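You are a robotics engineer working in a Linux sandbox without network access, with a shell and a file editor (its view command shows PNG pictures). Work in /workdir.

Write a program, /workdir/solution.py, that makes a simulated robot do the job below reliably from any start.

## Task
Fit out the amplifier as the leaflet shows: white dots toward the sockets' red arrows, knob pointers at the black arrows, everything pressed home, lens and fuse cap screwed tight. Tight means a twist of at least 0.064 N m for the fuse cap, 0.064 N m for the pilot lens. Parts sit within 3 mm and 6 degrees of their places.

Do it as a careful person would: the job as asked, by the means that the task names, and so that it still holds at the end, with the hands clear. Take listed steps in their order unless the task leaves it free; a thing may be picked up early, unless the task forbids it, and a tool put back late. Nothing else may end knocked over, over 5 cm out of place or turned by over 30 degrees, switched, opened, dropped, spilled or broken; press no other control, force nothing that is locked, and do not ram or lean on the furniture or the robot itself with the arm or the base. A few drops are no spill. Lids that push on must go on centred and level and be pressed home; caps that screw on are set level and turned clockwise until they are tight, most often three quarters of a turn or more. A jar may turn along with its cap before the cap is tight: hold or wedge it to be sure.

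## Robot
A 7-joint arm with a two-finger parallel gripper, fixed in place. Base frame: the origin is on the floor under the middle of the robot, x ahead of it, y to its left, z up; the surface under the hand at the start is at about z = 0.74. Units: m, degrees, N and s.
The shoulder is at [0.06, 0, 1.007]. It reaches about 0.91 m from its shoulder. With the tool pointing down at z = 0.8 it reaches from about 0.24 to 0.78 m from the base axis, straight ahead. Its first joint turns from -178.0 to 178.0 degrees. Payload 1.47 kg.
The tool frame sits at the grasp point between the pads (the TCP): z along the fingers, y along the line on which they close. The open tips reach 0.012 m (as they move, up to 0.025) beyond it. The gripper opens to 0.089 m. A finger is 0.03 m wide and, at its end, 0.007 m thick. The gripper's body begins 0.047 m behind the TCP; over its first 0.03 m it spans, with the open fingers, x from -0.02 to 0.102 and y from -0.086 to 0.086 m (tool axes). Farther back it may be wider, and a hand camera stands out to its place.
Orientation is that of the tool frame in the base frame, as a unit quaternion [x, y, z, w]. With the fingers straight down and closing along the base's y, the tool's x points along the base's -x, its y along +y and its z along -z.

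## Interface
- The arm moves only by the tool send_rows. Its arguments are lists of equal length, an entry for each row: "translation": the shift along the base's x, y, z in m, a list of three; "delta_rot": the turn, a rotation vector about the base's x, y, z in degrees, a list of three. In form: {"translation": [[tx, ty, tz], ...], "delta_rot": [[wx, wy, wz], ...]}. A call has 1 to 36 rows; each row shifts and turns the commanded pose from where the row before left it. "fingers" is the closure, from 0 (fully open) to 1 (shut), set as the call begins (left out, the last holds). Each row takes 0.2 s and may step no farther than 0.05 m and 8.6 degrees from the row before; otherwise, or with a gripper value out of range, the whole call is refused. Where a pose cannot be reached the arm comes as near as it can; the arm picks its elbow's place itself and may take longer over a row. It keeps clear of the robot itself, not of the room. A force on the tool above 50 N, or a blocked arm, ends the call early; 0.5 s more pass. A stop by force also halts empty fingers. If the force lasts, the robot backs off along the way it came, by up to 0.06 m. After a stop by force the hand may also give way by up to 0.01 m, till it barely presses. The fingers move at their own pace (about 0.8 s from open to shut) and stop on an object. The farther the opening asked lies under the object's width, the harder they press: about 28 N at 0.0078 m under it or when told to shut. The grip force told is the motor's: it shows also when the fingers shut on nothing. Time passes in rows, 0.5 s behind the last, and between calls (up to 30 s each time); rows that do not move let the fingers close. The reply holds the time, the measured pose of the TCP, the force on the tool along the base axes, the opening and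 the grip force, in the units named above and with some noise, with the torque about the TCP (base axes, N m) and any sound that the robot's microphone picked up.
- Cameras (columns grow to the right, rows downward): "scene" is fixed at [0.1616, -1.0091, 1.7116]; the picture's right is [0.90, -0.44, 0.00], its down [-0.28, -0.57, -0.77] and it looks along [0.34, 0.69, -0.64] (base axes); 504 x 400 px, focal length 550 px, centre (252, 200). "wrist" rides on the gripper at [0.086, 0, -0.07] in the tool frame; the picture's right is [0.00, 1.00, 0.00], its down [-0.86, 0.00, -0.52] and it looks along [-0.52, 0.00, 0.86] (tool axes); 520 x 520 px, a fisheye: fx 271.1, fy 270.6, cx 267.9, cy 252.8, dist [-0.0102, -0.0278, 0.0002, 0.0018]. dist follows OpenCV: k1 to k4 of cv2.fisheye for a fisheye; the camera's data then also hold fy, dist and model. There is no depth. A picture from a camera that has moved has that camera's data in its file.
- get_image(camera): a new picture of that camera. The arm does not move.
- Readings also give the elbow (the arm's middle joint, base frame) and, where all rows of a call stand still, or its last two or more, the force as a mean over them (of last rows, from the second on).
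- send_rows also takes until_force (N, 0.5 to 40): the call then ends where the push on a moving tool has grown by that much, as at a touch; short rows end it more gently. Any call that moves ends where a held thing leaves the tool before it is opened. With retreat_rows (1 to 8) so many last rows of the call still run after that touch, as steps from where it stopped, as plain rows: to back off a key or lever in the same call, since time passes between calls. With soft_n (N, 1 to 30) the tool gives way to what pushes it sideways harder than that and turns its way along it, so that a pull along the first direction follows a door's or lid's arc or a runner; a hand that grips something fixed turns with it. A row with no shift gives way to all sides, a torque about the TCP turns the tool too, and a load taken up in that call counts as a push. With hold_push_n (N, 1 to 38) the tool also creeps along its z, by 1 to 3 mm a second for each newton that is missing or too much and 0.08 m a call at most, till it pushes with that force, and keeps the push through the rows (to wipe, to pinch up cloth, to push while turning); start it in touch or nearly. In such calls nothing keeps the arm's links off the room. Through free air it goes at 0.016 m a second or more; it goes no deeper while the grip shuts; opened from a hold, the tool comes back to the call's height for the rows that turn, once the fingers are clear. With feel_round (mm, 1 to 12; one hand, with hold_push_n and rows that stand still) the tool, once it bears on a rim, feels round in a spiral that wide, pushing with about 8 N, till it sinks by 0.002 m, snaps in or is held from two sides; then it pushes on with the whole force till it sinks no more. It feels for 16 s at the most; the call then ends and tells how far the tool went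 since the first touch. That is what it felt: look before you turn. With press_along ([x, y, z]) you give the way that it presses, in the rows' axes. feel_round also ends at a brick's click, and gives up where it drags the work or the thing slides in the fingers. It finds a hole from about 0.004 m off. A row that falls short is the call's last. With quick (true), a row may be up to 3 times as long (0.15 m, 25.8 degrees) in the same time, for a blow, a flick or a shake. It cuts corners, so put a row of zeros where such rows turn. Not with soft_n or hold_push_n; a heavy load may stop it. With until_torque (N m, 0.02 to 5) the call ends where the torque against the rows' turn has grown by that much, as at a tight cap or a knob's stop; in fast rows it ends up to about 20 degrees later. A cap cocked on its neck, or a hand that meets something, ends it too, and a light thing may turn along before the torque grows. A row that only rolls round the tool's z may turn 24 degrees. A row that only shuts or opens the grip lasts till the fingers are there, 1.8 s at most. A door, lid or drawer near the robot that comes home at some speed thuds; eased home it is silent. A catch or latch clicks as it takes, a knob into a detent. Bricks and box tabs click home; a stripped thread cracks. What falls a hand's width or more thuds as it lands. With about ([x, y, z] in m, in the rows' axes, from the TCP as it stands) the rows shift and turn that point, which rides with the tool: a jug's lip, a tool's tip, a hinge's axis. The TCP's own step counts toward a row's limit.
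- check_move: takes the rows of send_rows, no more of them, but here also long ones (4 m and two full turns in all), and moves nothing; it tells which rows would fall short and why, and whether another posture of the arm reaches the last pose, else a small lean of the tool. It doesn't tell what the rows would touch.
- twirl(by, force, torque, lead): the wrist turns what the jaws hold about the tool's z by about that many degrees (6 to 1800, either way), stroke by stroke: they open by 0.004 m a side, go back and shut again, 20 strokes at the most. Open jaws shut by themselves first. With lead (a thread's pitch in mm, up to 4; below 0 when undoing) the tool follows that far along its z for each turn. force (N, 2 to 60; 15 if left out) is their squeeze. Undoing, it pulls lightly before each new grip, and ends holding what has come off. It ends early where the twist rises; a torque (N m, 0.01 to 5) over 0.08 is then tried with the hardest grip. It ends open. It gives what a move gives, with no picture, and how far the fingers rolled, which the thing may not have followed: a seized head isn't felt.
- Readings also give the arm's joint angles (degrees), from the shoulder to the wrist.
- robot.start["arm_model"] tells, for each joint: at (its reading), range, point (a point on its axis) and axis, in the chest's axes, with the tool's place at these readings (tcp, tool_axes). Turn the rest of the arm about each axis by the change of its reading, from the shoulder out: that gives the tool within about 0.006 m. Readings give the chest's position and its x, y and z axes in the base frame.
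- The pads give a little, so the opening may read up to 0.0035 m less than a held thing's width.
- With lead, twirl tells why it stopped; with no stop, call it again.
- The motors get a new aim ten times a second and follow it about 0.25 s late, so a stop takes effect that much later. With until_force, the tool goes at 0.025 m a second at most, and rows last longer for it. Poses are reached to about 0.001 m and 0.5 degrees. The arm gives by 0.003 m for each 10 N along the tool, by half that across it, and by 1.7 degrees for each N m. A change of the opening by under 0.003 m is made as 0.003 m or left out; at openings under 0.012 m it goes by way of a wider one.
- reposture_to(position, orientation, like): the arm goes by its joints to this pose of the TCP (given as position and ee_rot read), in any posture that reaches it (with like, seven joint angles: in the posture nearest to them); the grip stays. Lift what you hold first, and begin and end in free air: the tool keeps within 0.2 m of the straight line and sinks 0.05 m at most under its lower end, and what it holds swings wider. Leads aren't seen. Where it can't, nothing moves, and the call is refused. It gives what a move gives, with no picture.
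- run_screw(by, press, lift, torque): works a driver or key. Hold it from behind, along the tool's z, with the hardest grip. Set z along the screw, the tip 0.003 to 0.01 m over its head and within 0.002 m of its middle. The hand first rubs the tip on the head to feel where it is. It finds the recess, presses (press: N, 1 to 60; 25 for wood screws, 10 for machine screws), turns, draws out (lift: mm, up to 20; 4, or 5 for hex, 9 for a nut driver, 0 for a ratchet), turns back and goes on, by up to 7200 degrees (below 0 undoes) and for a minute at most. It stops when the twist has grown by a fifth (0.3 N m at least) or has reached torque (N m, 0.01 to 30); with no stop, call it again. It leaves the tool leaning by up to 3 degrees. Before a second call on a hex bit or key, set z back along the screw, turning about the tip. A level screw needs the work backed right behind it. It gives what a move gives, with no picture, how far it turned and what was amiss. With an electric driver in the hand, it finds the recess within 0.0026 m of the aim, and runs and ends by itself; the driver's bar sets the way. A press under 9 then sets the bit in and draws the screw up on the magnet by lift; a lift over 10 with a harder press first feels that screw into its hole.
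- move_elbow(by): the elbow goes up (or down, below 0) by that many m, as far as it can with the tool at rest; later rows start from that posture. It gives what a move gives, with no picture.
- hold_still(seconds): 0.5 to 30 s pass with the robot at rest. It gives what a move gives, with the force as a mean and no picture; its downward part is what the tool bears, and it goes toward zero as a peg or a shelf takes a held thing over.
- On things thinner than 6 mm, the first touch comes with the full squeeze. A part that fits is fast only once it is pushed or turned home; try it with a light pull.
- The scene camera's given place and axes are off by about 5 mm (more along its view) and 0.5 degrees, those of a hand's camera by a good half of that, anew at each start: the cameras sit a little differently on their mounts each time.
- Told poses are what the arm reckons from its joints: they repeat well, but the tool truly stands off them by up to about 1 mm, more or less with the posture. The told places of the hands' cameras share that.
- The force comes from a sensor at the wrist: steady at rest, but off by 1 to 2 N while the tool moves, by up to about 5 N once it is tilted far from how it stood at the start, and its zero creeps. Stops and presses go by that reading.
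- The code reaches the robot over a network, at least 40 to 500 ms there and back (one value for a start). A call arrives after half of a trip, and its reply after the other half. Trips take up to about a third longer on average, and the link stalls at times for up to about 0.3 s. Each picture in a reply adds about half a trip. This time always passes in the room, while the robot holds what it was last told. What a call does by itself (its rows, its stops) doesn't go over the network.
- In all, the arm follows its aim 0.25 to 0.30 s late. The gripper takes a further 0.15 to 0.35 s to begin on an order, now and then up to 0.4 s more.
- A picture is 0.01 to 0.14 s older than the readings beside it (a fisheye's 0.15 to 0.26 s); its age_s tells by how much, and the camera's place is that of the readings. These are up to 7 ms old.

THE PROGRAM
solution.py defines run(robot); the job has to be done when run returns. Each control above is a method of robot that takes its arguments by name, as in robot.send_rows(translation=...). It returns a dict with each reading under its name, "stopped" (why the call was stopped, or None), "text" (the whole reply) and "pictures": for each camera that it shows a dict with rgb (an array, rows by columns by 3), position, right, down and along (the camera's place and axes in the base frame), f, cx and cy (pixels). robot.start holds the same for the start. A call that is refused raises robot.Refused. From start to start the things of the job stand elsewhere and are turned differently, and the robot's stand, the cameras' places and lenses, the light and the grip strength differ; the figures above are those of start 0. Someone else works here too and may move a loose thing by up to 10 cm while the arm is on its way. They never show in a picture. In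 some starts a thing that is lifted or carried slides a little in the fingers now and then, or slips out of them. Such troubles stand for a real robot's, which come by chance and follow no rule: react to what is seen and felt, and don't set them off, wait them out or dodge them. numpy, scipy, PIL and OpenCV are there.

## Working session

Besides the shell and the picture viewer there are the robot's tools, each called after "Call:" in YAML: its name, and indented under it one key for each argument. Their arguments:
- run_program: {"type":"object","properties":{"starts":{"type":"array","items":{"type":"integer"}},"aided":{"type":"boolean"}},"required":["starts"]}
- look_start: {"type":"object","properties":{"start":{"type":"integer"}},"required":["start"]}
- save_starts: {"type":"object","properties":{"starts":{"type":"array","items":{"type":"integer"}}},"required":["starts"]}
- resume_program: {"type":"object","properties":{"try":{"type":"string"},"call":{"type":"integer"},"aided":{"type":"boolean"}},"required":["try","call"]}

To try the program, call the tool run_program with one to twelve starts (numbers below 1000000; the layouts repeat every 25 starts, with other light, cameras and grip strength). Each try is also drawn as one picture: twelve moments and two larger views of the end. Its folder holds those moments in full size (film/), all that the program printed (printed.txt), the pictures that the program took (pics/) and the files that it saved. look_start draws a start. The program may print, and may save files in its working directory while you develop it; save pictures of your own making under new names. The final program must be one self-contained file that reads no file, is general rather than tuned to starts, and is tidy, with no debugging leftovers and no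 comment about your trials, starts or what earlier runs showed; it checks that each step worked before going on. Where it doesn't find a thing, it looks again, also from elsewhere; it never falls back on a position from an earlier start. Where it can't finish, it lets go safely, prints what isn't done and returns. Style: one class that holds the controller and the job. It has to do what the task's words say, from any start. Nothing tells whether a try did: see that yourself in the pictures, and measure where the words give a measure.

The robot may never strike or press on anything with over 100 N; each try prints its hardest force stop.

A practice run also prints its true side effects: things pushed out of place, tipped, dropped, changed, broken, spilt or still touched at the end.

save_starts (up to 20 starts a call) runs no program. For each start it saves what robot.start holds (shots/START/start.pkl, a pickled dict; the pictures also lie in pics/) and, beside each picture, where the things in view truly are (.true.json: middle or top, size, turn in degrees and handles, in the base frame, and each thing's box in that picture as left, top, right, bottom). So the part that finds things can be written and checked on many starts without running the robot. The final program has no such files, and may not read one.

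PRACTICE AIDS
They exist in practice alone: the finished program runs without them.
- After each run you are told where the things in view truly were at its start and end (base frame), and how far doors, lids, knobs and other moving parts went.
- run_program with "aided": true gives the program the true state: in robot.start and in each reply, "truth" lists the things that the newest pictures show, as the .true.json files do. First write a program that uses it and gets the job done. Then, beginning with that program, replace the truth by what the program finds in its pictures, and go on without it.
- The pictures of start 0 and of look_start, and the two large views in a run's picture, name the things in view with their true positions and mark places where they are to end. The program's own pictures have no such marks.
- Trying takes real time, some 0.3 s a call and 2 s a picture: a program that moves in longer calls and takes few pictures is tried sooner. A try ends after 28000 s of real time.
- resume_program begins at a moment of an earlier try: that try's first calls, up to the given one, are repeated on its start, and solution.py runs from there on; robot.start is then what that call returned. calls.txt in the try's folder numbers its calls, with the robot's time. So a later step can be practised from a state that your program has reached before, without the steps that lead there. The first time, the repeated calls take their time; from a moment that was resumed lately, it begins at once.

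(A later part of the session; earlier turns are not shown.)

```bash
cd /workdir; cat src/40_camera.py src/50_see.py
```

```text
    # ------------------------------------------------------------------------------ cameras

    @staticmethod
    def camera_pose(picture):
        axes = Rotation.from_matrix(np.transpose([picture["right"], picture["down"], picture["along"]]))
        return pose(1000 * np.array(picture["position"]), axes.as_matrix())

    def make_view(self, picture):
        """A picture with its camera's data, and a mask of the pixels that show the room."""
        rgb = np.asarray(picture["rgb"], np.float32)
        told, on_hand = self.camera_pose(picture), picture.get("model") == "fisheye"
        view = SimpleNamespace(rgb=rgb, told=told, pose=told @ self.eye if on_hand else told, fx=picture["f"],
                               fy=picture.get("fy", picture["f"]), cx=picture["cx"], cy=picture["cy"],
                               dist=picture["dist"] if on_hand else None, tool=self.tool())
        mask = np.ones(rgb.shape[:2], np.uint8)
        if on_hand:
            dark = cv2.blur(rgb.max(2), (3, 3)) < 6
            labels = cv2.connectedComponents(dark.astype(np.uint8))[1]
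            corners = np.isin(labels, labels[[0, 0, -1, -1], [0, -1, 0, -1]]) & dark
            mask[cv2.dilate(corners.astype(np.uint8), np.ones((9, 9))) > 0] = 0
            for side in (-1, 1):
                inner = np.vstack([grid((-16, 16), (0, 8), (0, -20)), grid((-16, 16), (0, 13), (-21, -40))]).T
                for corner in (inner[:, :3], inner[:, 3:], np.transpose(grid((-18, 18), (0, 45), (-40, -90)))):
                    edge = (corner + [0, self.width() / 2 - 1, fingertips(self.width()) + 1]) * [1, side, 1]
                    hull = cv2.convexHull(project(view, apply(view.tool, edge)).astype(np.int32))
                    cv2.fillConvexPoly(mask, hull, 0)
            mask[int(project(view, apply(view.tool, (20, 0, -45)))[1]) - 4:] = 0
        view.mask = mask.astype(np.float32)
        return view

    def snap(self, camera="wrist"):
        self.rest()
        return self.make_view(self.robot.get_image(camera=camera)["pictures"][camera])

    def look(self, target, reach, solids, sight=-Z, apart_from=(), spin=None, aims=((-0.3, 0, 1),)):
        """Takes a picture of the target from about that far and along about that line of sight.

        The aims are the directions from the camera, in the tool's axes, in which the target may lie.
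        """
        choices = grid(np.arange(0, 360, 30), (0, 15, 30, 45), (1, 1.25, 1.6), np.arange(0, 360, 30), range(len(aims)))
        azimuth, slant, extra, roll, aim = (choice[(choices[1] > 0) | (choices[0] == 0)] for choice in choices)
        lines = (along((0, 0, 0), sight) @ turn(Z, azimuth) @ turn(Y, slant))[:, :3, 2]
        eyes = target - (reach * extra)[:, None] * lines
        tools = along(eyes, lines, level(roll)) @ invert(along(self.mount[:3, 3], np.array(aims)[aim.astype(int)]))
        joints, cost = self.postures(tools, solids)
        cost += slant / 12 + (extra - 1) * 5 + np.maximum(lean(-tools[:, :3, 2]) - 45, 0) / 15 + 0.3 * (aim > 0)
        cost += np.where(clearance(tools, np.vstack([hand_balls(self.opening), self.load]), solids) < 15, np.inf, 0)
        rays = np.linspace(eyes, target - 45 * lines, 14, axis=1)
        cost += 0.4 * np.maximum(15 - distance(rays, solids).min(1), 0)
        for view in apart_from:
            apart = np.degrees(np.arccos(np.clip(lines @ unit(target - view.pose[:3, 3]), -1, 1)))
            cost += np.maximum(32 - apart, 0) / 4
        if spin is not None:
            cost += np.abs(wrap(joints[:, 6] - spin)) / 20
        best = np.argmin(cost)
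        if not np.isfinite(cost[best]):
            raise RuntimeError("no place for the camera")
        self.travel(joints[best], solids)
        return self.snap()

    # ------------------------------------------------------------------------------ finding the kit

    @staticmethod
    def match_chassis(view, centre, radius, yaws, step):
        """The best fit of the chassis's top to a view near a place: its score and pose."""
        x, y = plan_view(np.eye(4), 96, 160, step)[..., :2].transpose(2, 0, 1)
        model = np.tile(np.float32([75, 90, 110]), x.shape + (1,))
        model[(x > PANEL[0]) & (x < PANEL[1]) & (np.abs(y) < PANEL[3])] = 215, 200, 155
        model[(x > 37) & (x < 89) & (np.abs(np.abs(y) - 111) < 35)] = 40, 40, 42
        for sx, sy in SOCKETS:
            model[np.hypot(x - sx, y - sy) < 17] = 190, 185, 172
        model, best = cv2.GaussianBlur(model, (0, 0), 1.0), (-1.0, None)
        for yaw in yaws:
            frame = pose((centre[0], centre[1], 0)) @ turn(Z, yaw)
            pixels = project(view, plan_view(frame @ pose((0, 0, PLATE + 5)), 96 + radius, 160 + radius, step))
            plan = cv2.GaussianBlur(sample(view.rgb, pixels), (0, 0), 0.8)
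            seen = cv2.matchTemplate(sample(view.mask, pixels), np.ones(x.shape, np.float32), cv2.TM_CCORR) / x.size
            score = np.where(seen > 0.6, cv2.matchTemplate(plan, model, cv2.TM_CCOEFF_NORMED), 0)
            i, j = np.unravel_index(np.argmax(score), score.shape)
            if score[i, j] > best[0]:
                best = score[i, j], frame @ pose((i * step - radius, j * step - radius, 0))
        return best

    def chassis_edges(self, view, amp, reach):
        """Rim points of the gold panel and the empty sockets, their outward normals and where the view shows them."""
        x0, x1, y0, y1 = PANEL
        rim = [(x, y, PLATE - 0.3, side, 0, 0) for x, side in ((x0, -1), (x1, 1)) for y in np.linspace(y0 + 6, y1 - 6, 40)]
        rim += [(x, y, PLATE - 0.3, 0, side, 0) for y, side in ((y0, -1), (y1, 1)) for x in np.linspace(x0 + 5, x1 - 5, 12)]
        rim += [(*((x, y, SOCKET_TOP) + 16.35 * out), *out) for x, y in SOCKETS for out in level(np.arange(-150.0, 151, 15))]
        rim = np.array(rim)
        points, eye = apply(amp, rim[:, :3]), view.pose[:3, 3]
        pixels = project(view, points)
        tangent = unit(project(view, points + np.cross(Z, rim[:, 3:]) @ amp[:3, :3].T) - pixels)
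        normal = tangent[:, ::-1] * [-1, 1]
        offsets = np.arange(-reach - 1, reach + 1.01, 0.25)
        line = pixels[:, None] + offsets[:, None] * normal[:, None]
        profile = sum(sample(view.rgb[..., :2].sum(2), line + k * tangent[:, None]) for k in (-1, 0, 1)) / 6
        fall = cv2.GaussianBlur(profile[:, :-8] - profile[:, 8:], (9, 1), 2.0)
        peak = np.clip(fall.argmax(1), 1, fall.shape[1] - 2)
        a, b, c = (fall[np.arange(len(fall)), peak + k] for k in (-1, 0, 1))
        found = offsets[peak + 4] + 0.125 * (a - c) / np.minimum(a - 2 * b + c, -1e-6)
        blockers = placed(amp, CHASSIS[1:] + FITTINGS[6:]) + self.part_solids()
        rays = points[:, None] + np.arange(3, 150, 6)[:, None] * unit(eye - points)[:, None]
        good = ((b > 12) & (b >= a) & (b >= c) & (sample(view.mask, line).min(1) > 0.99)
                & (distance(rays, blockers).min(1) > 2) & (lean(eye - points) < 60))
        return rim[good, :3], normal[good], (pixels + found[:, None] * normal)[good]

    def register(self, views, amp, calibrate=False, height_known=True):
        """Fits the chassis's pose, and if asked the hand camera's mount, to edges in the views."""
        def unpack(v):
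            return amp @ pose(v[:3]) @ turn(Z, v[3]), pose(v[5:8]) @ turn(v[8:]) if calibrate else self.eye

        def misfit(v):
            frame, eye = unpack(v)
            out = []
            for view, (rim, normal, pixels) in zip(views, edges):
                view.pose = view.told @ eye
                out.append(((project(view, apply(frame, rim)) - pixels) * normal).sum(1) + v[4])
            return np.concatenate(out + [v * stiffness])

        stiffness = np.array([0.01, 0.01, 30 if height_known else 1, 0.01, 1] + [0.3, 0.3, 0.3, 1, 1, 1] * calibrate)
        v = np.zeros(len(stiffness))
        for reach in (10, 6, 3, 2) if calibrate else (6, 3, 2):
            frame, eye = unpack(v)
            for view in views:
                view.pose = view.told @ eye
            edges = [self.chassis_edges(view, frame, reach) for view in views]
            v = least_squares(misfit, v, loss="cauchy", f_scale=reach / 5).x
        errors = np.abs(misfit(v)[:-len(v)])
        if (errors < 1).sum() < max(30, 0.6 * len(errors)):
            raise RuntimeError("the chassis isn't seen well")
        return unpack(v)

    def find_kit(self):
        """Finds the chassis in the room, then measures it and the hand camera's mount from close by."""
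        views = [self.make_view(picture) for picture in self.robot.start["pictures"].values()]
        for attempt in range(4):
            score, frame = max((self.match_chassis(view, (450, 0), 600, np.arange(0, 360, 5), 6) for view in views),
                               key=lambda match: match[0])
            self.bench = self.amp = frame
            try:
                if score > 0.6:
                    return self.measure_kit()
            except RuntimeError:
                pass
            slab = [box(-1500, 1500, -1500, 1500, 600, 1010)]
            views = [self.look(500 * level(50.0 * (attempt - 1)) + TABLE * Z, 420, slab), self.snap("scene")]
        raise RuntimeError("the amplifier wasn't found")

    def measure_kit(self):
        solids = self.solids() + placed(self.bench, [box(-500, 500, -600, 600, 600, 865)])
        views = [self.look(apply(self.amp, (0, 0, PLATE)), 260, solids)]
        score, frame = self.match_chassis(views[0], self.amp[:2, 3], 48, heading(self.amp[:, 0]) + np.arange(-6, 7), 2)
        if score < 0.7:
            raise RuntimeError("the chassis isn't where it seemed to be")
        self.bench = self.amp = frame
        for y, sight, spin in ((60, (0.4, 0, -1), 140), (-60, (0.4, 0, -1), -140), (-60, (0, 0.4, -1), -70), (60, (0, -0.4, -1), 70)):
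            views.append(self.look(apply(frame, (-20, y, PLATE)), 190, solids, frame[:3, :3] @ sight, spin=spin))
        self.bench = self.amp = frame = self.register(views, frame, calibrate=True, height_known=False)[0]
        height = self.press(apply(frame, (15, 15, PLATE)))
        if abs(height) > 5:
            raise RuntimeError("the chassis isn't as high as it seemed to be")
        self.amp, self.eye = self.register(views, pose(height * Z) @ frame, calibrate=True)
        self.bench = self.amp
        for part in self.parts:
            part.at = self.stand(part.kind)
    # ------------------------------------------------------------------------------ finding parts

    def read(self, view):
        """Adds to a view how much each pixel speaks for each material, its edges, and how far it sees freely."""
        if hasattr(view, "votes"):
            return view
        groups = [(placed(self.bench, [box(*TABLE_TOP, 700, TABLE)]), ["table"]), (placed(self.bench, GROUND[1:]), ["board"]),
                  (placed(self.bench, HOLDERS), ["white", "board"]), (placed(self.bench, [LABEL]), ["white", "cream", "grey"]),
                  (placed(self.bench, [LEADS]), ["table", "red", "wine", "blue", "rust", "black", "grey"]),
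                  (placed(self.amp, CHASSIS[:1]), ["plate", "gold", "black"]), (placed(self.amp, CHASSIS[1:]), ["black", "grey"]),
                  (placed(self.amp, FITTINGS), ["white", "black", "gold"]), (placed(self.bench, SURROUNDINGS), [])]
        view.rays = pixel_rays(view, 2)
        depth, which = cast(view.pose[:3, 3], view.rays, [solid for solids, _ in groups for solid in solids])
        size = view.rgb.shape[1::-1]
        group = np.repeat([*range(len(groups)), len(groups) - 1], [len(solids) for solids, _ in groups] + [1])[which]
        group = cv2.resize(group.astype(np.uint8), size, interpolation=cv2.INTER_NEAREST)
        view.depth = cv2.resize(depth, size, interpolation=cv2.INTER_NEAREST) * view.mask
        view.free = view.depth.copy()

        smooth = cv2.GaussianBlur(view.rgb, (0, 0), 0.6)
        plain = [(group == index) & (view.depth > 0) & (view.depth < 500 + 1500 * (view.dist is None)) for index in (0, 1)]
        for pixels, tint in zip(plain[::-1], ((0.61, 0.51, 0.43), 1)):
            if pixels.sum() > 4000:
                tints = smooth[pixels][::5]
                brightness = tints.sum(1)
                low, high = np.percentile(brightness, (45, 80))
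                self.white = tints[(brightness >= low) & (brightness <= high)].mean(0) / tint
        logs = np.log(smooth / np.float32(self.white) / 1.04 + 0.04)
        view.colour = colour = cv2.transform(logs, np.float32([[1 / 3, 1 / 3, 1 / 3], [1, -1, 0], [0, -1, 1]]))
        likely = {}
        for name, modes in COLOURS.items():
            modes = np.float32(modes)
            if name == "board" and plain[1].sum() > 4000:
                modes[:, 1:3] += np.clip(np.median(colour[plain[1]][::5, 1:], 0) - modes[0, 1:3], -0.04, 0.04)
            squares = [cv2.transform(((colour - mode[:3]) / mode[3:]) ** 2, np.ones((1, 3), np.float32)) for mode in modes]
            likely[name] = sum(np.exp(-0.5 * square) / (2 * mode[3:].prod()) for square, mode in zip(squares, modes))
        glare = np.float32(600) * ((smooth.max(2) > 250) & (smooth.min(2) > 200))
        for name in ("cream", "white", "metal", "chrome", "gold"):
            likely[name] += glare * (2 if name == "cream" else 1)
        view.bare = np.float32((group == 0) & (likely["table"] > 20))
        behind = np.zeros(group.shape, np.float32)
        for index, (_, names) in enumerate(groups[:-1]):
            near = cv2.dilate((group == index).astype(np.uint8), np.ones((5, 5)))
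            behind = np.maximum(behind, near * np.max([likely[name] for name in names], 0))
        likely["any"] = 10.0
        votes = np.array([likely[name] / (likely[name] + behind + 5 * (name != "any")) - 0.3 for name in MATERIALS])
        votes[:3] += (group == len(groups) - 1) * -np.minimum(votes[:3], 0)
        votes[3:] *= group != len(groups) - 1
        view.votes = np.float32(votes)

        contrast = colour * np.float32([1, 2.5, 2.5])
        dx, dy = (cv2.Sobel(contrast, cv2.CV_32F, *order, scale=0.125) for order in ((1, 0), (0, 1)))
        view.slopes = np.dstack([(dx * dx).sum(2), 2 * (dx * dy).sum(2), (dy * dy).sum(2)])
        return view

    def hide(self, views, part):
        """Keeps the pixels that show other parts from counting for this one."""
        solids = self.part_solids(part)
        for view in views:
            covered = cast(view.pose[:3, 3], self.read(view).rays, solids)[1] >= 0
            view.free = view.depth * cv2.resize(np.uint8(~covered), view.depth.shape[::-1], interpolation=cv2.INTER_NEAREST)

    @staticmethod
    def evidence(kind, poses, view):
        """How much a view speaks for each pose of a part, and how much it could at best."""
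        eye = view.pose[:3, 3]
        if kind.round:
            poses = along(poses[:, :3, 3], poses[:, :3, 2], eye - middle(kind, poses))
        sight = unit(np.einsum("nij,ni->nj", poses[:, :3, :3], eye - middle(kind, poses)))

        def locate(points):
            world = apply(poses, points).astype(np.float32)
            pixels = project(view, world)
            return pixels, sample(view.free, pixels) > np.linalg.norm(world - eye, axis=-1) - 8

        spots, edges = kind.spots, kind.edges
        pixels, seen = locate(spots[:, :3])
        weight = spots[:, 6] * np.where(spots[:, 3:6].any(1), np.maximum(sight @ spots[:, 3:6].T, 0), 1)
        if kind is GUARD:
            ray = apply(invert(poses), eye)[:, None] - spots[:, :3]
            cross = spots[:, :2] + ray[..., :2] * ((100 - spots[:, 2]) / np.maximum(ray[..., 2], 1e-3))[..., None]
            weight *= (spots[:, 2] > 99) | (np.abs(cross) > (68, 22)).any(-1)
        pixels[..., 1] += spots[:, 7] * view.votes.shape[1]
        score = (seen * weight * sample(view.votes.reshape(-1, view.votes.shape[2]), pixels)).sum(1)
        shown = (seen * weight).sum(1) / weight.sum(1)

        pixels, seen = locate(edges[:, :3])
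        tangent = project(view, apply(poses, edges[:, :3] + edges[:, 3:6])) - pixels
        facing = np.clip(5 * np.maximum(sight @ edges[:, 6:9].T, sight @ edges[:, 9:12].T), 0, 1)
        length = 4 * facing * edges[:, 12] * np.sqrt(np.maximum(1 - (sight @ edges[:, 3:6].T) ** 2, 0))
        tx, ty = np.moveaxis(unit(tangent), -1, 0)
        slopes = sample(view.slopes, pixels)
        across = np.sqrt(np.maximum(slopes[..., 0] * ty * ty - slopes[..., 1] * tx * ty + slopes[..., 2] * tx * tx, 0))
        score += (seen * length * (across / (across + 0.08) - 0.25)).sum(1)
        return score, (0.7 * weight.sum(1) + 0.5 * length.sum(1)) * (0.25 + 0.75 * shown)

    def rate(self, kind, poses, views, support):
        """The evidence for poses of a part, less a forfeit where it would float or sink into its support."""
        score, upright = np.zeros(len(poses)), (lean(poses[:, :3, 2]) < 30) & (kind.standing is not None)
        for looks, which in ((kind.standing, upright), (kind, ~upright)):
            if which.any():
                found, possible = np.sum([self.evidence(looks, poses[which], view) for view in views], 0)
                score[which] = found / (possible + 1)
        score -= upright * (0.1 + lean(poses[:, :3, 2]) / 100)
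        if support:
            resting = along(poses[:, :3, 3], poses[:, :3, 2], -Z) if kind.round else poses
            gaps = distance(apply(resting, kind.skin), support, 5.0)
            upper = kind.skin[:, 2] > kind.height / 2
            low, high = gaps[:, ~upper].min(1), gaps[:, upper].min(1)
            forfeit = 6 * np.maximum(-gaps.min(1) - 0.7, 0) + 2 * np.abs(np.minimum(low, high)) + 0.5 * np.abs(np.maximum(low, high))
            score -= forfeit / 250
            if kind.round:
                centre = middle(kind, poses)
                raised = centre[:, 2] - self.ground(centre) - kind.radius
                score -= 0.008 * np.clip(raised - 4, 0, 20) * (lean(poses[:, :3, 2]) > 20)
        return score

    def refine(self, kind, at, views, support, spread, rounds=12):
        """Improves a pose by random search; the spread is that of shifts along and turns about its own axes."""
        rng, half = np.random.default_rng(0), pose(kind.height / 2 * Z)
        mean, root, best = np.zeros(6), np.diag(np.asarray(spread, float)), (-np.inf, at)
        for _ in range(rounds):
            noise = rng.standard_normal((24, 6))
            steps = mean + np.vstack([noise, -noise, np.zeros(6)]) @ root.T
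            poses = at @ half @ pose(steps[:, :3]) @ turn(steps[:, 3:]) @ invert(half)
            scores = self.rate(kind, poses, views, support)
            order = np.argsort(-scores)[:10]
            if scores[order[0]] > best[0]:
                best = scores[order[0]], poses[order[0]]
            offsets = steps[order] - mean
            values, vectors = np.linalg.eigh(0.3 * root @ root.T + 0.06 * offsets.T @ offsets)
            mean, root = steps[order].mean(0), vectors * np.sqrt(np.maximum(values, 0))
        return best

    def support(self, part):
        """What a part could rest on."""
        return placed(self.bench, GROUND + HOLDERS) + placed(self.amp, CHASSIS + FITTINGS) + self.part_solids(part)

    def ground(self, points):
        """The height of the table, the board or the chassis under points."""
        kit, amp = apply(invert(self.bench), points), apply(invert(self.amp), points)
        on_board = (np.abs(kit[..., 0] - 40) < 150) & (np.abs(kit[..., 1]) < 350)
        on_amp = (np.abs(amp[..., 0]) < 95) & (np.abs(amp[..., 1]) < 160)
        return self.bench[2, 3] + np.select([on_amp, on_board], [PLATE, BOARD], TABLE)

    def guesses(self, kind, spot):
        """Rough poses of a part whose key colour shows at a spot."""
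        floor = np.array([spot[0], spot[1], self.ground(spot)])
        if kind is GUARD:
            yaw, x, z = grid(np.arange(0, 360, 10), (-24, -12, 0, 12, 24), (66, 78, 90))
            lying = turn(Z, yaw) @ turn(X, 90) @ pose(np.stack([-x, 0 * x, -z], -1))
            return pose(floor + 25 * Z) @ lying
        coloured = kind.spots[:, 7] == MATERIALS.index(kind.key)
        key = np.average(kind.spots[coloured, 2], weights=kind.spots[coloured, 6])
        if kind.height > 40:
            yaw, tilt, slide = grid(np.arange(0, 360, 12), (90,), (-16, -8, 0, 8, 16) if kind.key in ("blue", "metal") else (0,))
        else:
            yaw, tilt, slide = grid(np.arange(0, 360, 20), (30, 90, 135, 165)[:1 if kind is KNOB else 4], (kind.height / 2 - key,))
        lying = pose(floor + kind.radius * Z) @ turn(Z, yaw) @ turn(Y, tilt) @ pose(-(key + slide)[:, None] * Z)
        x, y = grid((-6, 0, 6), (-6, 0, 6))
        return np.concatenate([lying, pose(floor + np.stack([x, y, 0 * x], -1))])

    def spots(self, kind, views, centre, reach):
        """Places within reach of the centre where the views show a part's key colour."""
        step = 3
        points = plan_view(pose(centre) @ pose(rot=self.bench[:3, :3]), reach[0], reach[1], step)
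        points[..., 2] = self.ground(points) + kind.show
        beside = (points[..., 2] < PLATE - 20 + kind.show) | (max(reach) < 200)
        total, weights, found = 0, 0.05, []
        for view in views:
            pixels, away = project(view, points), view.pose[:3, 3] - points
            span = np.linalg.norm(away, axis=-1)
            weight = (sample(view.free, pixels) > span - 8) * (away[..., 2] / span) ** 6 * (300 / span) ** 2
            votes = view.votes[[MATERIALS.index(kind.key), -1]]
            total, weights = total + weight[..., None] * sample(np.dstack(votes), pixels), weights + weight
        shares = total / weights[..., None]
        blurred = cv2.GaussianBlur(shares, (0, 0), min(kind.radius, 40) / 2.2 / step)
        if kind is SHIELD.standing:
            blurred = cv2.GaussianBlur(shares, (0, 0), 0.8) - 2 * blurred - 0.6
        for strength in cv2.split(blurred):
            peaks = (strength == cv2.dilate(strength, np.ones((7, 7)))) & (strength > -0.2) & (weights > 0.1) & beside
            found.append(points[peaks][np.argsort(-strength[peaks])])
        return np.vstack([found[0][:6 + 3 * kind.count], found[1][:8 * (kind.height < 40)]])

    def detect(self, part, views, centre, reach):
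        """The best pose for a part within reach of the centre, and how well the views bear it out."""
        kind, support, rough = part.kind, self.support(part), []
        self.hide(views, part)
        likely = [at for at in (part.last if part.at is None else part.at, self.stand(kind)) if at is not None
                  and np.abs(apply(invert(pose(centre, self.bench[:3, :3])), middle(kind, at))[:2] / reach).max() < 1]
        if kind.standing:
            likely += [pose(spot - kind.height * Z) for spot in self.spots(kind.standing, views, centre, reach)]
        for poses in [self.guesses(kind, spot) for spot in self.spots(kind, views, centre, reach)] + [at[None] for at in likely]:
            near = self.nearest(views, middle(kind, poses[0]))
            scores = self.rate(kind, poses, near, None) + 0.2 * (len(poses) == 1)
            for _ in range(3):
                index = scores.argmax()
                rough.append((scores[index], poses[index], near))
                scores[poses[:, :3, 2] @ poses[index, :3, 2] > 0.75] = -9
        rough.sort(key=lambda guess: -guess[0])
        spread = [3, 3, 6 if kind.height > 40 else 3] + [8, 8, 12 * (kind is GUARD)]
        fits = [(*self.refine(kind, at, near, support, spread, 8), near) for score, at, near in rough[:12] if score > -1]
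        fits.sort(key=lambda fit: distance(middle(kind, fit[1])[None], placed(self.bench, GROUND[1:]), 200)[0] / 1200 - fit[0])
        fits = [fit for fit in fits if np.linalg.norm(middle(kind, fit[1]) - middle(kind, fits[0][1])) < 60]
        return max((self.polish(kind, at, near, support) for _, at, near in fits[:2]), key=lambda fit: fit[0], default=(0, None))

    def stand(self, kind):
        """The pose of the guard or the fuse in its stand on the board."""
        return self.bench @ STANDS[kind.name] if kind.name in STANDS else None

    def polish(self, kind, at, views, support):
        """The best pose near a rough one; a part that seems to stand is taken to stand straight."""
        for size in (2.0, 1.0):
            score, at = self.refine(kind, at, views, support, size * np.array([1, 1, 1, 3, 3, 3 * (kind is GUARD)]), 14)
        stand = self.stand(kind)
        if stand is not None and np.linalg.norm(middle(kind, at) - middle(kind, stand)) < 12 and lean(at[:3, 2]) < 20:
            return score, stand
        seats = np.vstack([apply(self.bench, [(x, y, BOARD + 1) for x, y in RINGS]),
                           apply(self.amp, [(x, y, VALVE_FOOT) for x, y in SOCKETS])])
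        apart = np.linalg.norm(seats - at[:3, 3], axis=1)
        if kind.keyed and lean(at[:3, 2]) < 30 and apart.min() < 25:
            return score, pose(seats[apart.argmin()])
        if kind.round and lean(at[:3, 2]) < 40:
            foot = middle(kind, at) * [1, 1, 0]
            foot[2] = self.ground(foot) + kind.keyed
            plumb = self.refine(kind, along(foot, Z, at[:3, 0]), views, support, [1.5, 1.5, 0, 0, 0, 0])
            rim = self.ground(plumb[1][:3, 3] + (kind.radius - 2) * level(np.arange(0.0, 360, 45)))
            if plumb[0] > score - 0.07 and rim.max() < foot[2] + 1:
                return plumb
        return score, at

    @staticmethod
    def nearest(views, point):
        """The views that show a point best."""
        def merit(view):
            away = view.pose[:3, 3] - point
            span = np.linalg.norm(away)
            ring = point + 20 * level(np.arange(0.0, 360, 60)) + 10 * Z
            return (sample(view.depth, project(view, ring)) > span - 45).mean() * away[2] / span ** 2
        ranked = sorted(views, key=merit, reverse=True)
        return [view for view in ranked[:3] if merit(view) >= 0.25 * merit(ranked[0])]


    def survey(self, sought=None):
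        """Looks over the bench for the parts that aren't fitted yet, and for bare places on the table.

        The fuse is so small that it is looked for in its stand from close by, and here only when it has been missed.
        """
        solids = self.solids() + placed(self.bench, [box(-500, 500, -600, 600, 600, 855)])
        views = [self.look(apply(self.bench, (x, y, BOARD)), 310, solids)
                 for x, y in ((-110, 0), (-110, 290), (160, 290), (170, 0), (150, -280), (-110, -280))]
        self.take_stock(views, sought)

    def take_stock(self, views, sought=None):
        loose = [part for part in self.parts if not part.fitted and (part.kind is not FUSE or part is sought)]
        for part in loose:
            part.at, part.last = None, part.at
        for centre, reach in (((20, 0, 0), (330, 560)), ((0, 0, 0), (95, 160))):
            for part in loose:
                if part.at is None:
                    quality, at = self.detect(part, views, apply(self.bench, centre), reach)
                    part.at, part.quality = at if quality > (0.25 if reach[0] > 200 else 0.4) else None, quality
        x0, x1, y0, y1 = TABLE_TOP
        x, y = grid(np.arange(x0 + 110, x1 - 100, 30), np.arange(y0 + 110, 520, 30))
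        spots = apply(self.bench, np.stack([x, y, TABLE + 0 * x], -1))
        discs = spots[:, None] + np.vstack([radius * level(np.arange(0.0, 360, 15)) for radius in (15, 30, 45, 60)])
        bare = np.max([sample(view.bare * view.mask, project(view, discs)) for view in views], 0)
        self.bare = spots[bare.mean(1) > 0.97]
```

```bash
cd /workdir; cat src/55_marks.py src/60_plan.py
```

```text
    def locate(self, part):
        """Looks closely at a loose part from two sides, and at its neighbours; searches the bench if it is gone."""
        kind, missed = part.kind, False
        for _ in range(4):
            if missed or part.at is None:
                self.survey(part)
            missed = True
            if part.at is None:
                continue
            target, solids, reach = middle(kind, part.at), self.solids(), 140 + kind.height / 2
            aslant = (kind.keyed or kind is FUSE) and lean(part.at[:3, 2]) < 20
            views = [self.look(target, reach, solids, 0.7 * aslant * unit(target * [1, 1, 0]) - Z)]
            views.append(self.look(target, reach, solids, apart_from=views))
            for radius in (15 + kind.height / 2, 150):
                quality, at = self.detect(part, views, target, (radius, radius))
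                if quality > kind.least:
                    part.at, part.quality, missed = at, quality, False
                    if np.linalg.norm(middle(kind, at) - target) < 40:
                        self.follow_neighbours(part, views)
                        return views
                    break
        raise RuntimeError(f"the {kind.name} wasn't found")

    def follow_neighbours(self, part, views):
        for other in self.parts:
            if other is not part and other.at is not None and not other.fitted and other.kind is not FUSE:
                centre = middle(other.kind, other.at)
                if np.linalg.norm(centre - middle(part.kind, part.at)) < 50 + other.kind.height / 2 + part.kind.height / 2:
                    quality, at = self.detect(other, views, centre, (40, 40))
                    if quality > other.kind.least and np.linalg.norm(middle(other.kind, at) - centre) < 50:
                        other.at = at

    def dot_in(self, view, part):
        """The heading of a standing valve's white dot, if the view shows it, and the heading that it is seen from."""
        at = along(part.at[:3, 3], part.at[:3, 2], view.pose[:3, 3] - part.at[:3, 3])
        shifts = np.arange(-2.5, 2.51, 0.1)
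        scores = self.rate(part.kind.collar, at @ pose(np.outer(shifts, Y)), [self.read(view)], None)
        at = at @ pose(np.average(shifts, weights=np.exp(40 * (scores - scores.max()))) * Y)
        at = along(at[:3, 3], at[:3, 2], view.pose[:3, 3] - at[:3, 3])
        height, angle = np.meshgrid(np.arange(10, 36.1, 0.4), np.arange(-75, 75.1, 1.5), indexing="ij")
        band = sample(view.rgb / np.float32(self.white), project(view, apply(at, 15.5 * level(angle) + height[..., None] * Z))).min(2)
        y, x = np.mgrid[-11:12, -11:12] * 0.4
        disc, ring = np.hypot(x, y) < 2.2, (np.hypot(x, y) > 3.7) & (np.hypot(x, y) < 4.6)
        inner = cv2.erode(band, disc.astype(np.uint8))
        outer = cv2.filter2D(band, -1, np.float32(ring / ring.sum()))
        contrast = (inner - outer) / (outer + 0.15) * (np.abs(height - part.kind.dot) < 4) * (np.abs(angle) < 58)
        i, j = np.unravel_index(contrast.argmax(), contrast.shape)
        facing = heading(at[:3, 0])
        self.dbg = band, contrast.max(), height[i, j]
        if contrast[i, j] < 0.25:
            return None, facing
        near = np.hypot(height - height[i, j], (angle - angle[i, j]) * 0.27) < 4.2
        weight = np.clip(band - (inner[i, j] + outer[i, j]) / 2, 0, inner[i, j] - outer[i, j]) * near
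        return facing + np.average(angle, weights=weight), facing

    def find_dot(self, part):
        """Looks round a standing valve and turns its pose so that x points to its white dot."""
        solids, foot = self.solids(), part.at[:3, 3]
        headings, seen = np.arange(0, 360, 10), []
        side = heading(self.shoulder - foot)
        for _ in range(7):
            view = self.look(foot + part.kind.dot * Z + 15 * level(side), 150, solids, -level(side) - 1.1 * Z, aims=WIDE_AIMS)
            dot, facing = self.dot_in(view, part)
            if dot is not None and (abs(wrap(dot - facing)) < 28 or abs(wrap(dot - side)) < 8):
                part.at = along(foot, part.at[:3, 2], level(dot))
                return
            seen += [facing, side]
            unseen = np.abs(wrap(headings[:, None] - np.array(seen))).min(1)
            side = dot if dot is not None else headings[np.minimum(unseen, 90).argmax()]
        raise RuntimeError(f"the {part.kind.name}'s dot wasn't seen")

    def end_is_closed(self, shield, end):
        """Looks at an end of a shield, given as a pose with z outward, for the lid with its small hole."""
        view = self.look(end[:3, 3], 150, self.solids(), -end[:3, 2] - 0.8 * Z, aims=WIDE_AIMS)
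        x, y = grid(np.arange(-5, 5.1, 0.5), np.arange(-5, 5.1, 0.5))
        circles = np.array([3.2, 8, 13])[:, None, None] * level(np.arange(0.0, 360, 15)) + np.stack([x, y, 0 * x], -1)[:, None, None]
        hole, face, rim = np.moveaxis(np.log(sample(view.rgb.sum(2), project(view, apply(end, circles))) + 30), 1, 0)
        ratio = (np.median(np.abs(hole - face), -1) / (np.mean(np.abs(face - rim), -1) + 0.03)).max()
        self.dbg = ratio, unit(view.pose[:3, 3] - end[:3, 3]) @ end[:3, 2]
        return ratio > 1.8

    def find_open_end(self, shield):
        """Turns a shield's pose so that its foot is the open end."""
        ends = [shield.at @ pose(SHIELD.height * Z), shield.at @ turn(X, 180)]
        outlook = [distance(apply(end, 30 * Z)[None] + 20 * Z, self.solids(shield))[0]
                   + 30 * end[:3, 2] @ (3 * Z + unit((self.shoulder - end[:3, 3]) * [1, 1, 0])) for end in ends]
        which = np.argmax(outlook)
        if self.end_is_closed(shield, ends[which]) == bool(which):
            shield.at = ends[0] @ turn(X, 180)

    @staticmethod
    def pointer_in(view, at):
        """The heading of the dark line on a standing knob."""
        top, grey = apply(at, KNOB.height * Z), view.rgb.sum(2)
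        along_line, across = np.arange(3, 8.6, 0.25), np.arange(-2.4, 2.41, 0.1)
        strip = along_line[:, None, None] * X + across[:, None] * Y
        frames = pose(top) @ turn(Z, np.arange(0, 360, 5))
        shades = sample(grey, project(view, apply(frames, strip.reshape(-1, 3)))).reshape(len(frames), *strip.shape[:2])
        light = np.median(shades)
        best = shades[..., np.abs(across) < 1].mean((1, 2)).argmin()
        if shades[best].min(1).mean() > 0.8 * light:
            raise RuntimeError("a knob's pointer wasn't seen")
        frame = frames[best]
        for _ in range(3):
            shade = sample(grey, project(view, apply(frame, strip)))
            dark = np.maximum(0.8 * np.percentile(shade, 75, axis=1) + 0.2 * shade.min(1) - shade.T, 0)
            slope, offset = np.polyfit(along_line, across @ dark / (dark.sum(0) + 1e-6), 1)
            frame = frame @ pose(offset * Y) @ turn(Z, np.degrees(np.arctan(slope)))
        return heading(frame[:3, 0])

    def check_chassis(self):
        """Measures the chassis's place anew, since it stands loose."""
        view = self.look(apply(self.amp, (-55, 0, PLATE)), 215, self.solids())
        try:
            amp = self.register([view], self.amp)[0]
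        except RuntimeError:
            rough = self.match_chassis(view, self.amp[:2, 3], 120, heading(self.amp[:, 0]) + np.arange(-20, 21, 2), 2)[1]
            amp = self.register([view], pose(self.amp[2, 3] * Z) @ rough)[0]
        amp[2, 3] = self.amp[2, 3]
        for part in self.parts:
            if part.fitted:
                part.at = amp @ invert(self.amp) @ part.at
        self.amp = amp

    # ------------------------------------------------------------------------------ planning holds

    def ease(self, tools, opening, solids):
        """How awkward it is to bring the open hand to each of the tool poses and away again; inf where it can't."""
        shape, tools = tools.shape[:-2], tools.reshape(-1, 4, 4)
        slant, balls = lean(-tools[:, :3, 2]), hand_balls(opening)
        cost, live = np.full(len(tools), np.inf), np.flatnonzero(slant < 78)
        joints = np.zeros((len(tools), 7))
        joints[live], cost[live] = self.postures(tools[live], solids)
        gap, margin = np.full(len(tools), 5.0), 3.0 * (balls[:, 2] < -30)
        for back, up in ((0, 0), (12, 0), (28, 0), (STANDOFF, 0), (0, 18), (0, 45)):
            live = np.flatnonzero(np.isfinite(cost))
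            if len(live) == 0:
                break
            frames = pose(up * Z) @ tools[live] @ pose(-back * Z)
            gap[live] = np.minimum(gap[live], clearance(frames, balls + np.outer(margin, (0, 0, 0, 1)), solids, 5.0))
            cost[gap < 0.8] = np.inf
            if back + up > 40:
                others, which = inverse(self.shoulder, frames)
                cost[np.setdiff1d(live, live[which[np.abs(others - joints[live[which]]).max(1) < 35]])] = np.inf
        return (cost + (slant / 60) ** 2 + 0.12 * (5 - gap) ** 2).reshape(shape)

    def posture(self, tool, near):
        """The posture for a tool pose that is nearest to another."""
        joints = inverse(self.shoulder, tool[None])[0]
        apart = np.abs(joints - near).max(1)
        if not (apart < 50).any():
            raise RuntimeError("a place is out of the arm's reach")
        return joints[apart.argmin()]

    def approach(self, tool, standoff, solids, opening=None):
        """Goes to the standoff pose in a posture from which the tool pose is easily reached, and sets the fingers."""
        joints, cost = self.postures(tool[None], solids)
        if not np.isfinite(cost[0]):
            raise RuntimeError("a place is out of the arm's reach")
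        if opening and abs(opening - self.opening) > 1:
            self.grip(opening)
        self.travel(self.posture(standoff, joints[0]), solids)
        if opening == 0:
            self.grip(0)

    def table_spots(self, part, count):
        """Handy places on the bare table."""
        solids = [solid for solid in self.solids(part) if solid[1][0] < 1000]
        spots = self.bare[distance(self.bare + 10 * Z, solids, 80) > 20 + part.kind.height / 2]
        reach = np.linalg.norm((spots - self.shoulder)[:, :2], axis=1)
        cost = np.abs(reach - 470) + np.linalg.norm(spots - self.amp[:3, 3] - PLATE * Z, axis=1) / 3 - distance(spots + 10 * Z, solids, 90)
        chosen = []
        for spot in spots[np.argsort(cost)]:
            if len(chosen) < count and all(np.linalg.norm(spot - other) > 130 for other in chosen):
                chosen.append(spot)
        return pose(np.reshape(chosen, (-1, 3)))

    def plan_hop(self, part, goals, forfeits, solids):
        """The next hop that brings a part toward any of the goals, by way of the table where one hold won't do."""
        kind = part.kind
        starts = part.at @ kind.rolls
        rests = (self.table_spots(part, 3)[:, None] @ kind.rests).reshape(-1, 4, 4)
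        take, put, lay = (self.ease(poses[:, None] @ kind.holds, kind.opening, solids) for poses in (starts, goals, rests))
        ends = put = put + forfeits
        for _ in range(2):
            onward = (lay + ends.min(0) + part.forfeits).min(1) + HOP
            ends = np.vstack([put, lay + onward[:, None]])
        total = take.min(0) + ends.min(0) + part.forfeits
        hold = total.argmin()
        end = ends[:, hold].argmin()
        return SimpleNamespace(cost=total[hold], hold=hold, start=starts[take[:, hold].argmin()],
                               end=np.concatenate([goals, rests])[end], final=end < len(goals))

    def plan_screw(self, part, goal, solids):
        """The hop that sets a standing cap on its thread with room to turn it, and the angle of a stroke."""
        kind, step = part.kind, 5
        usable = np.flatnonzero(clearance(kind.holds, hand_balls(kind.opening), [box(-300, 300, -300, 300, -99, 0)]) > 0.8)
        holds, starts, ends = kind.holds[usable], part.at @ kind.rolls, goal @ turn(Z, np.arange(0, 360, step))
        take, put = (self.ease(poses[:, None] @ holds, kind.opening, solids) for poses in (starts, ends))
        joints = self.postures((ends[:, None] @ holds).reshape(-1, 4, 4), solids)[0].reshape(put.shape + (7,))
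        smooth = np.where(np.abs(joints - np.roll(joints, 1, 0)).max(2) < 3 * step, 0, np.inf)
        worst, totals, strokes = put, [], np.arange(step, 121, step)
        for steps, stroke in enumerate(strokes, 1):
            worst = np.maximum(worst, np.roll(put, steps, 0) + np.roll(smooth, steps - 1, 0))
            totals.append(worst + 2 * part.forfeits[usable] + lean(-holds[:, :3, 2]) / 30 + 300 / stroke)
        total = np.array(totals) + take.min(0)
        stroke, roll, hold = np.unravel_index(total.argmin(), total.shape)
        return SimpleNamespace(cost=total.min(), least=np.min(totals), hold=usable[hold], start=starts[take[:, hold].argmin()],
                               end=ends[roll], final=True, stroke=float(strokes[stroke]))

    def plan_fit(self, part, goal, solids):
        """The hop that takes a standing part to its place, turned just so unless it is a shield."""
        kind = part.kind
        starts, ends = part.at @ kind.rolls, goal @ kind.rolls
        take, put = (self.ease(poses[:, None] @ kind.holds, kind.opening, solids) for poses in (starts, ends))
        put += 2 * part.forfeits + lean(-kind.holds[:, :3, 2]) / 15
        total = put + (take.min(0) if kind is SHIELD else take)
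        roll, hold = np.unravel_index(total.argmin(), total.shape)
        return SimpleNamespace(cost=total.min(), least=put.min(), hold=hold, end=ends[roll], final=True,
                               start=starts[take[:, hold].argmin() if kind is SHIELD else roll])

    def plan_nudge(self, part, solids):
        """The best way for the shut fingers to roll a lying part aside or to push it lengthways: a tool pose and a shift."""
        kind, best = part.kind, (np.inf, None, None)
        axis, centre = unit(part.at[:3, 2] * [1, 1, 0]), middle(kind, part.at)
        crests = apply(part.at, np.outer(kind.anchors, Z)) + kind.widths[0] / 2 * Z
        options = [(crests, 28 * way, 14 * way) for way in (np.cross(Z, axis), np.cross(axis, Z))]
        options += [([centre - (kind.height / 2 + 13) * way - 5 * Z], (run + 6) * way, run * way) for way in (axis, -axis) for run in (20, 45)]
        azimuth, slant, roll = grid(np.arange(0, 360, 45), (0, 15, 30), (0, 180))
        skin = apply(along(part.at[:3, 3], part.at[:3, 2], Z), kind.skin)
        upper = skin[skin[:, 2] > centre[2] - 4]
        for tips, shift, travel in options:
            if distance(upper + np.linspace(0.3, 1, 4)[:, None, None] * travel, solids).min() < -0.5:
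                continue
            side = unit(shift) if tips is crests else np.cross(Z, axis)
            hands = along((0, 0, 0), -(turn(Z, azimuth) @ turn(Y, slant))[:, :3, 2], side) @ turn(Z, roll) @ pose(-fingertips(0) * Z)
            tools = (pose(tips)[:, None] @ hands).reshape(-1, 4, 4)
            cost = np.max([self.ease(pose(share * shift) @ tools, 0, solids) for share in (0, 0.5, 1)], 0) + np.tile(slant, len(tips)) / 10
            afterwards = self.ease((pose(travel) @ part.at @ kind.rolls)[:, None] @ kind.holds, kind.opening, solids).min()
            room = distance(upper + travel + 8 * Z, solids, 20).mean()
            total = cost.min() + min(afterwards, 12) - room
            if total < best[0]:
                best = total, tools[cost.argmin()], shift
        return best[1:]

    def stands(self, part, solids):
        """Poses elsewhere in which a part can stand and be taken from above, and what each hold of it there forfeits."""
        kind = part.kind
        if kind.keyed:
            places = self.bench @ pose([(x, y, BOARD + 1) for x, y in RINGS])
            column = np.array([(0, 0, z, kind.radius) for z in range(32, 130, 10)])
            places = places[clearance(places, column, self.part_solids(part)) > 3]
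        else:
            places = self.table_spots(part, 3)
        if lean(part.at[:3, 2]) < 8:
            places = places[np.linalg.norm((places - part.at)[:, :3, 3], axis=1) > 30]
        if len(places) == 0:
            raise RuntimeError(f"no place to stand the {kind.name}")
        if kind in (GUARD, FUSE):
            return (places[:, None] @ kind.rests).reshape(-1, 4, 4), 0
        goals, slant = places[:, None] @ kind.rolls, lean(-kind.holds[:, :3, 2])
        onward = self.ease(goals[:, ::3, None] @ kind.holds[slant < 1], kind.opening, solids).min(2)
        forfeits = np.minimum(onward, 4).mean(1) + np.where(np.isfinite(onward).any(1), 0, 6)
        goals, forfeits = goals.reshape(-1, 4, 4), np.repeat(forfeits, len(kind.rolls))
        if kind.height < 30:
            tipped = goals @ pose(Z) @ resting(kind, turn(Y, -28))
            goals, forfeits = np.concatenate([goals, tipped]), np.concatenate([forfeits, forfeits + 2])
        return goals, forfeits[:, None] + kind.keyed * slant / 45
```

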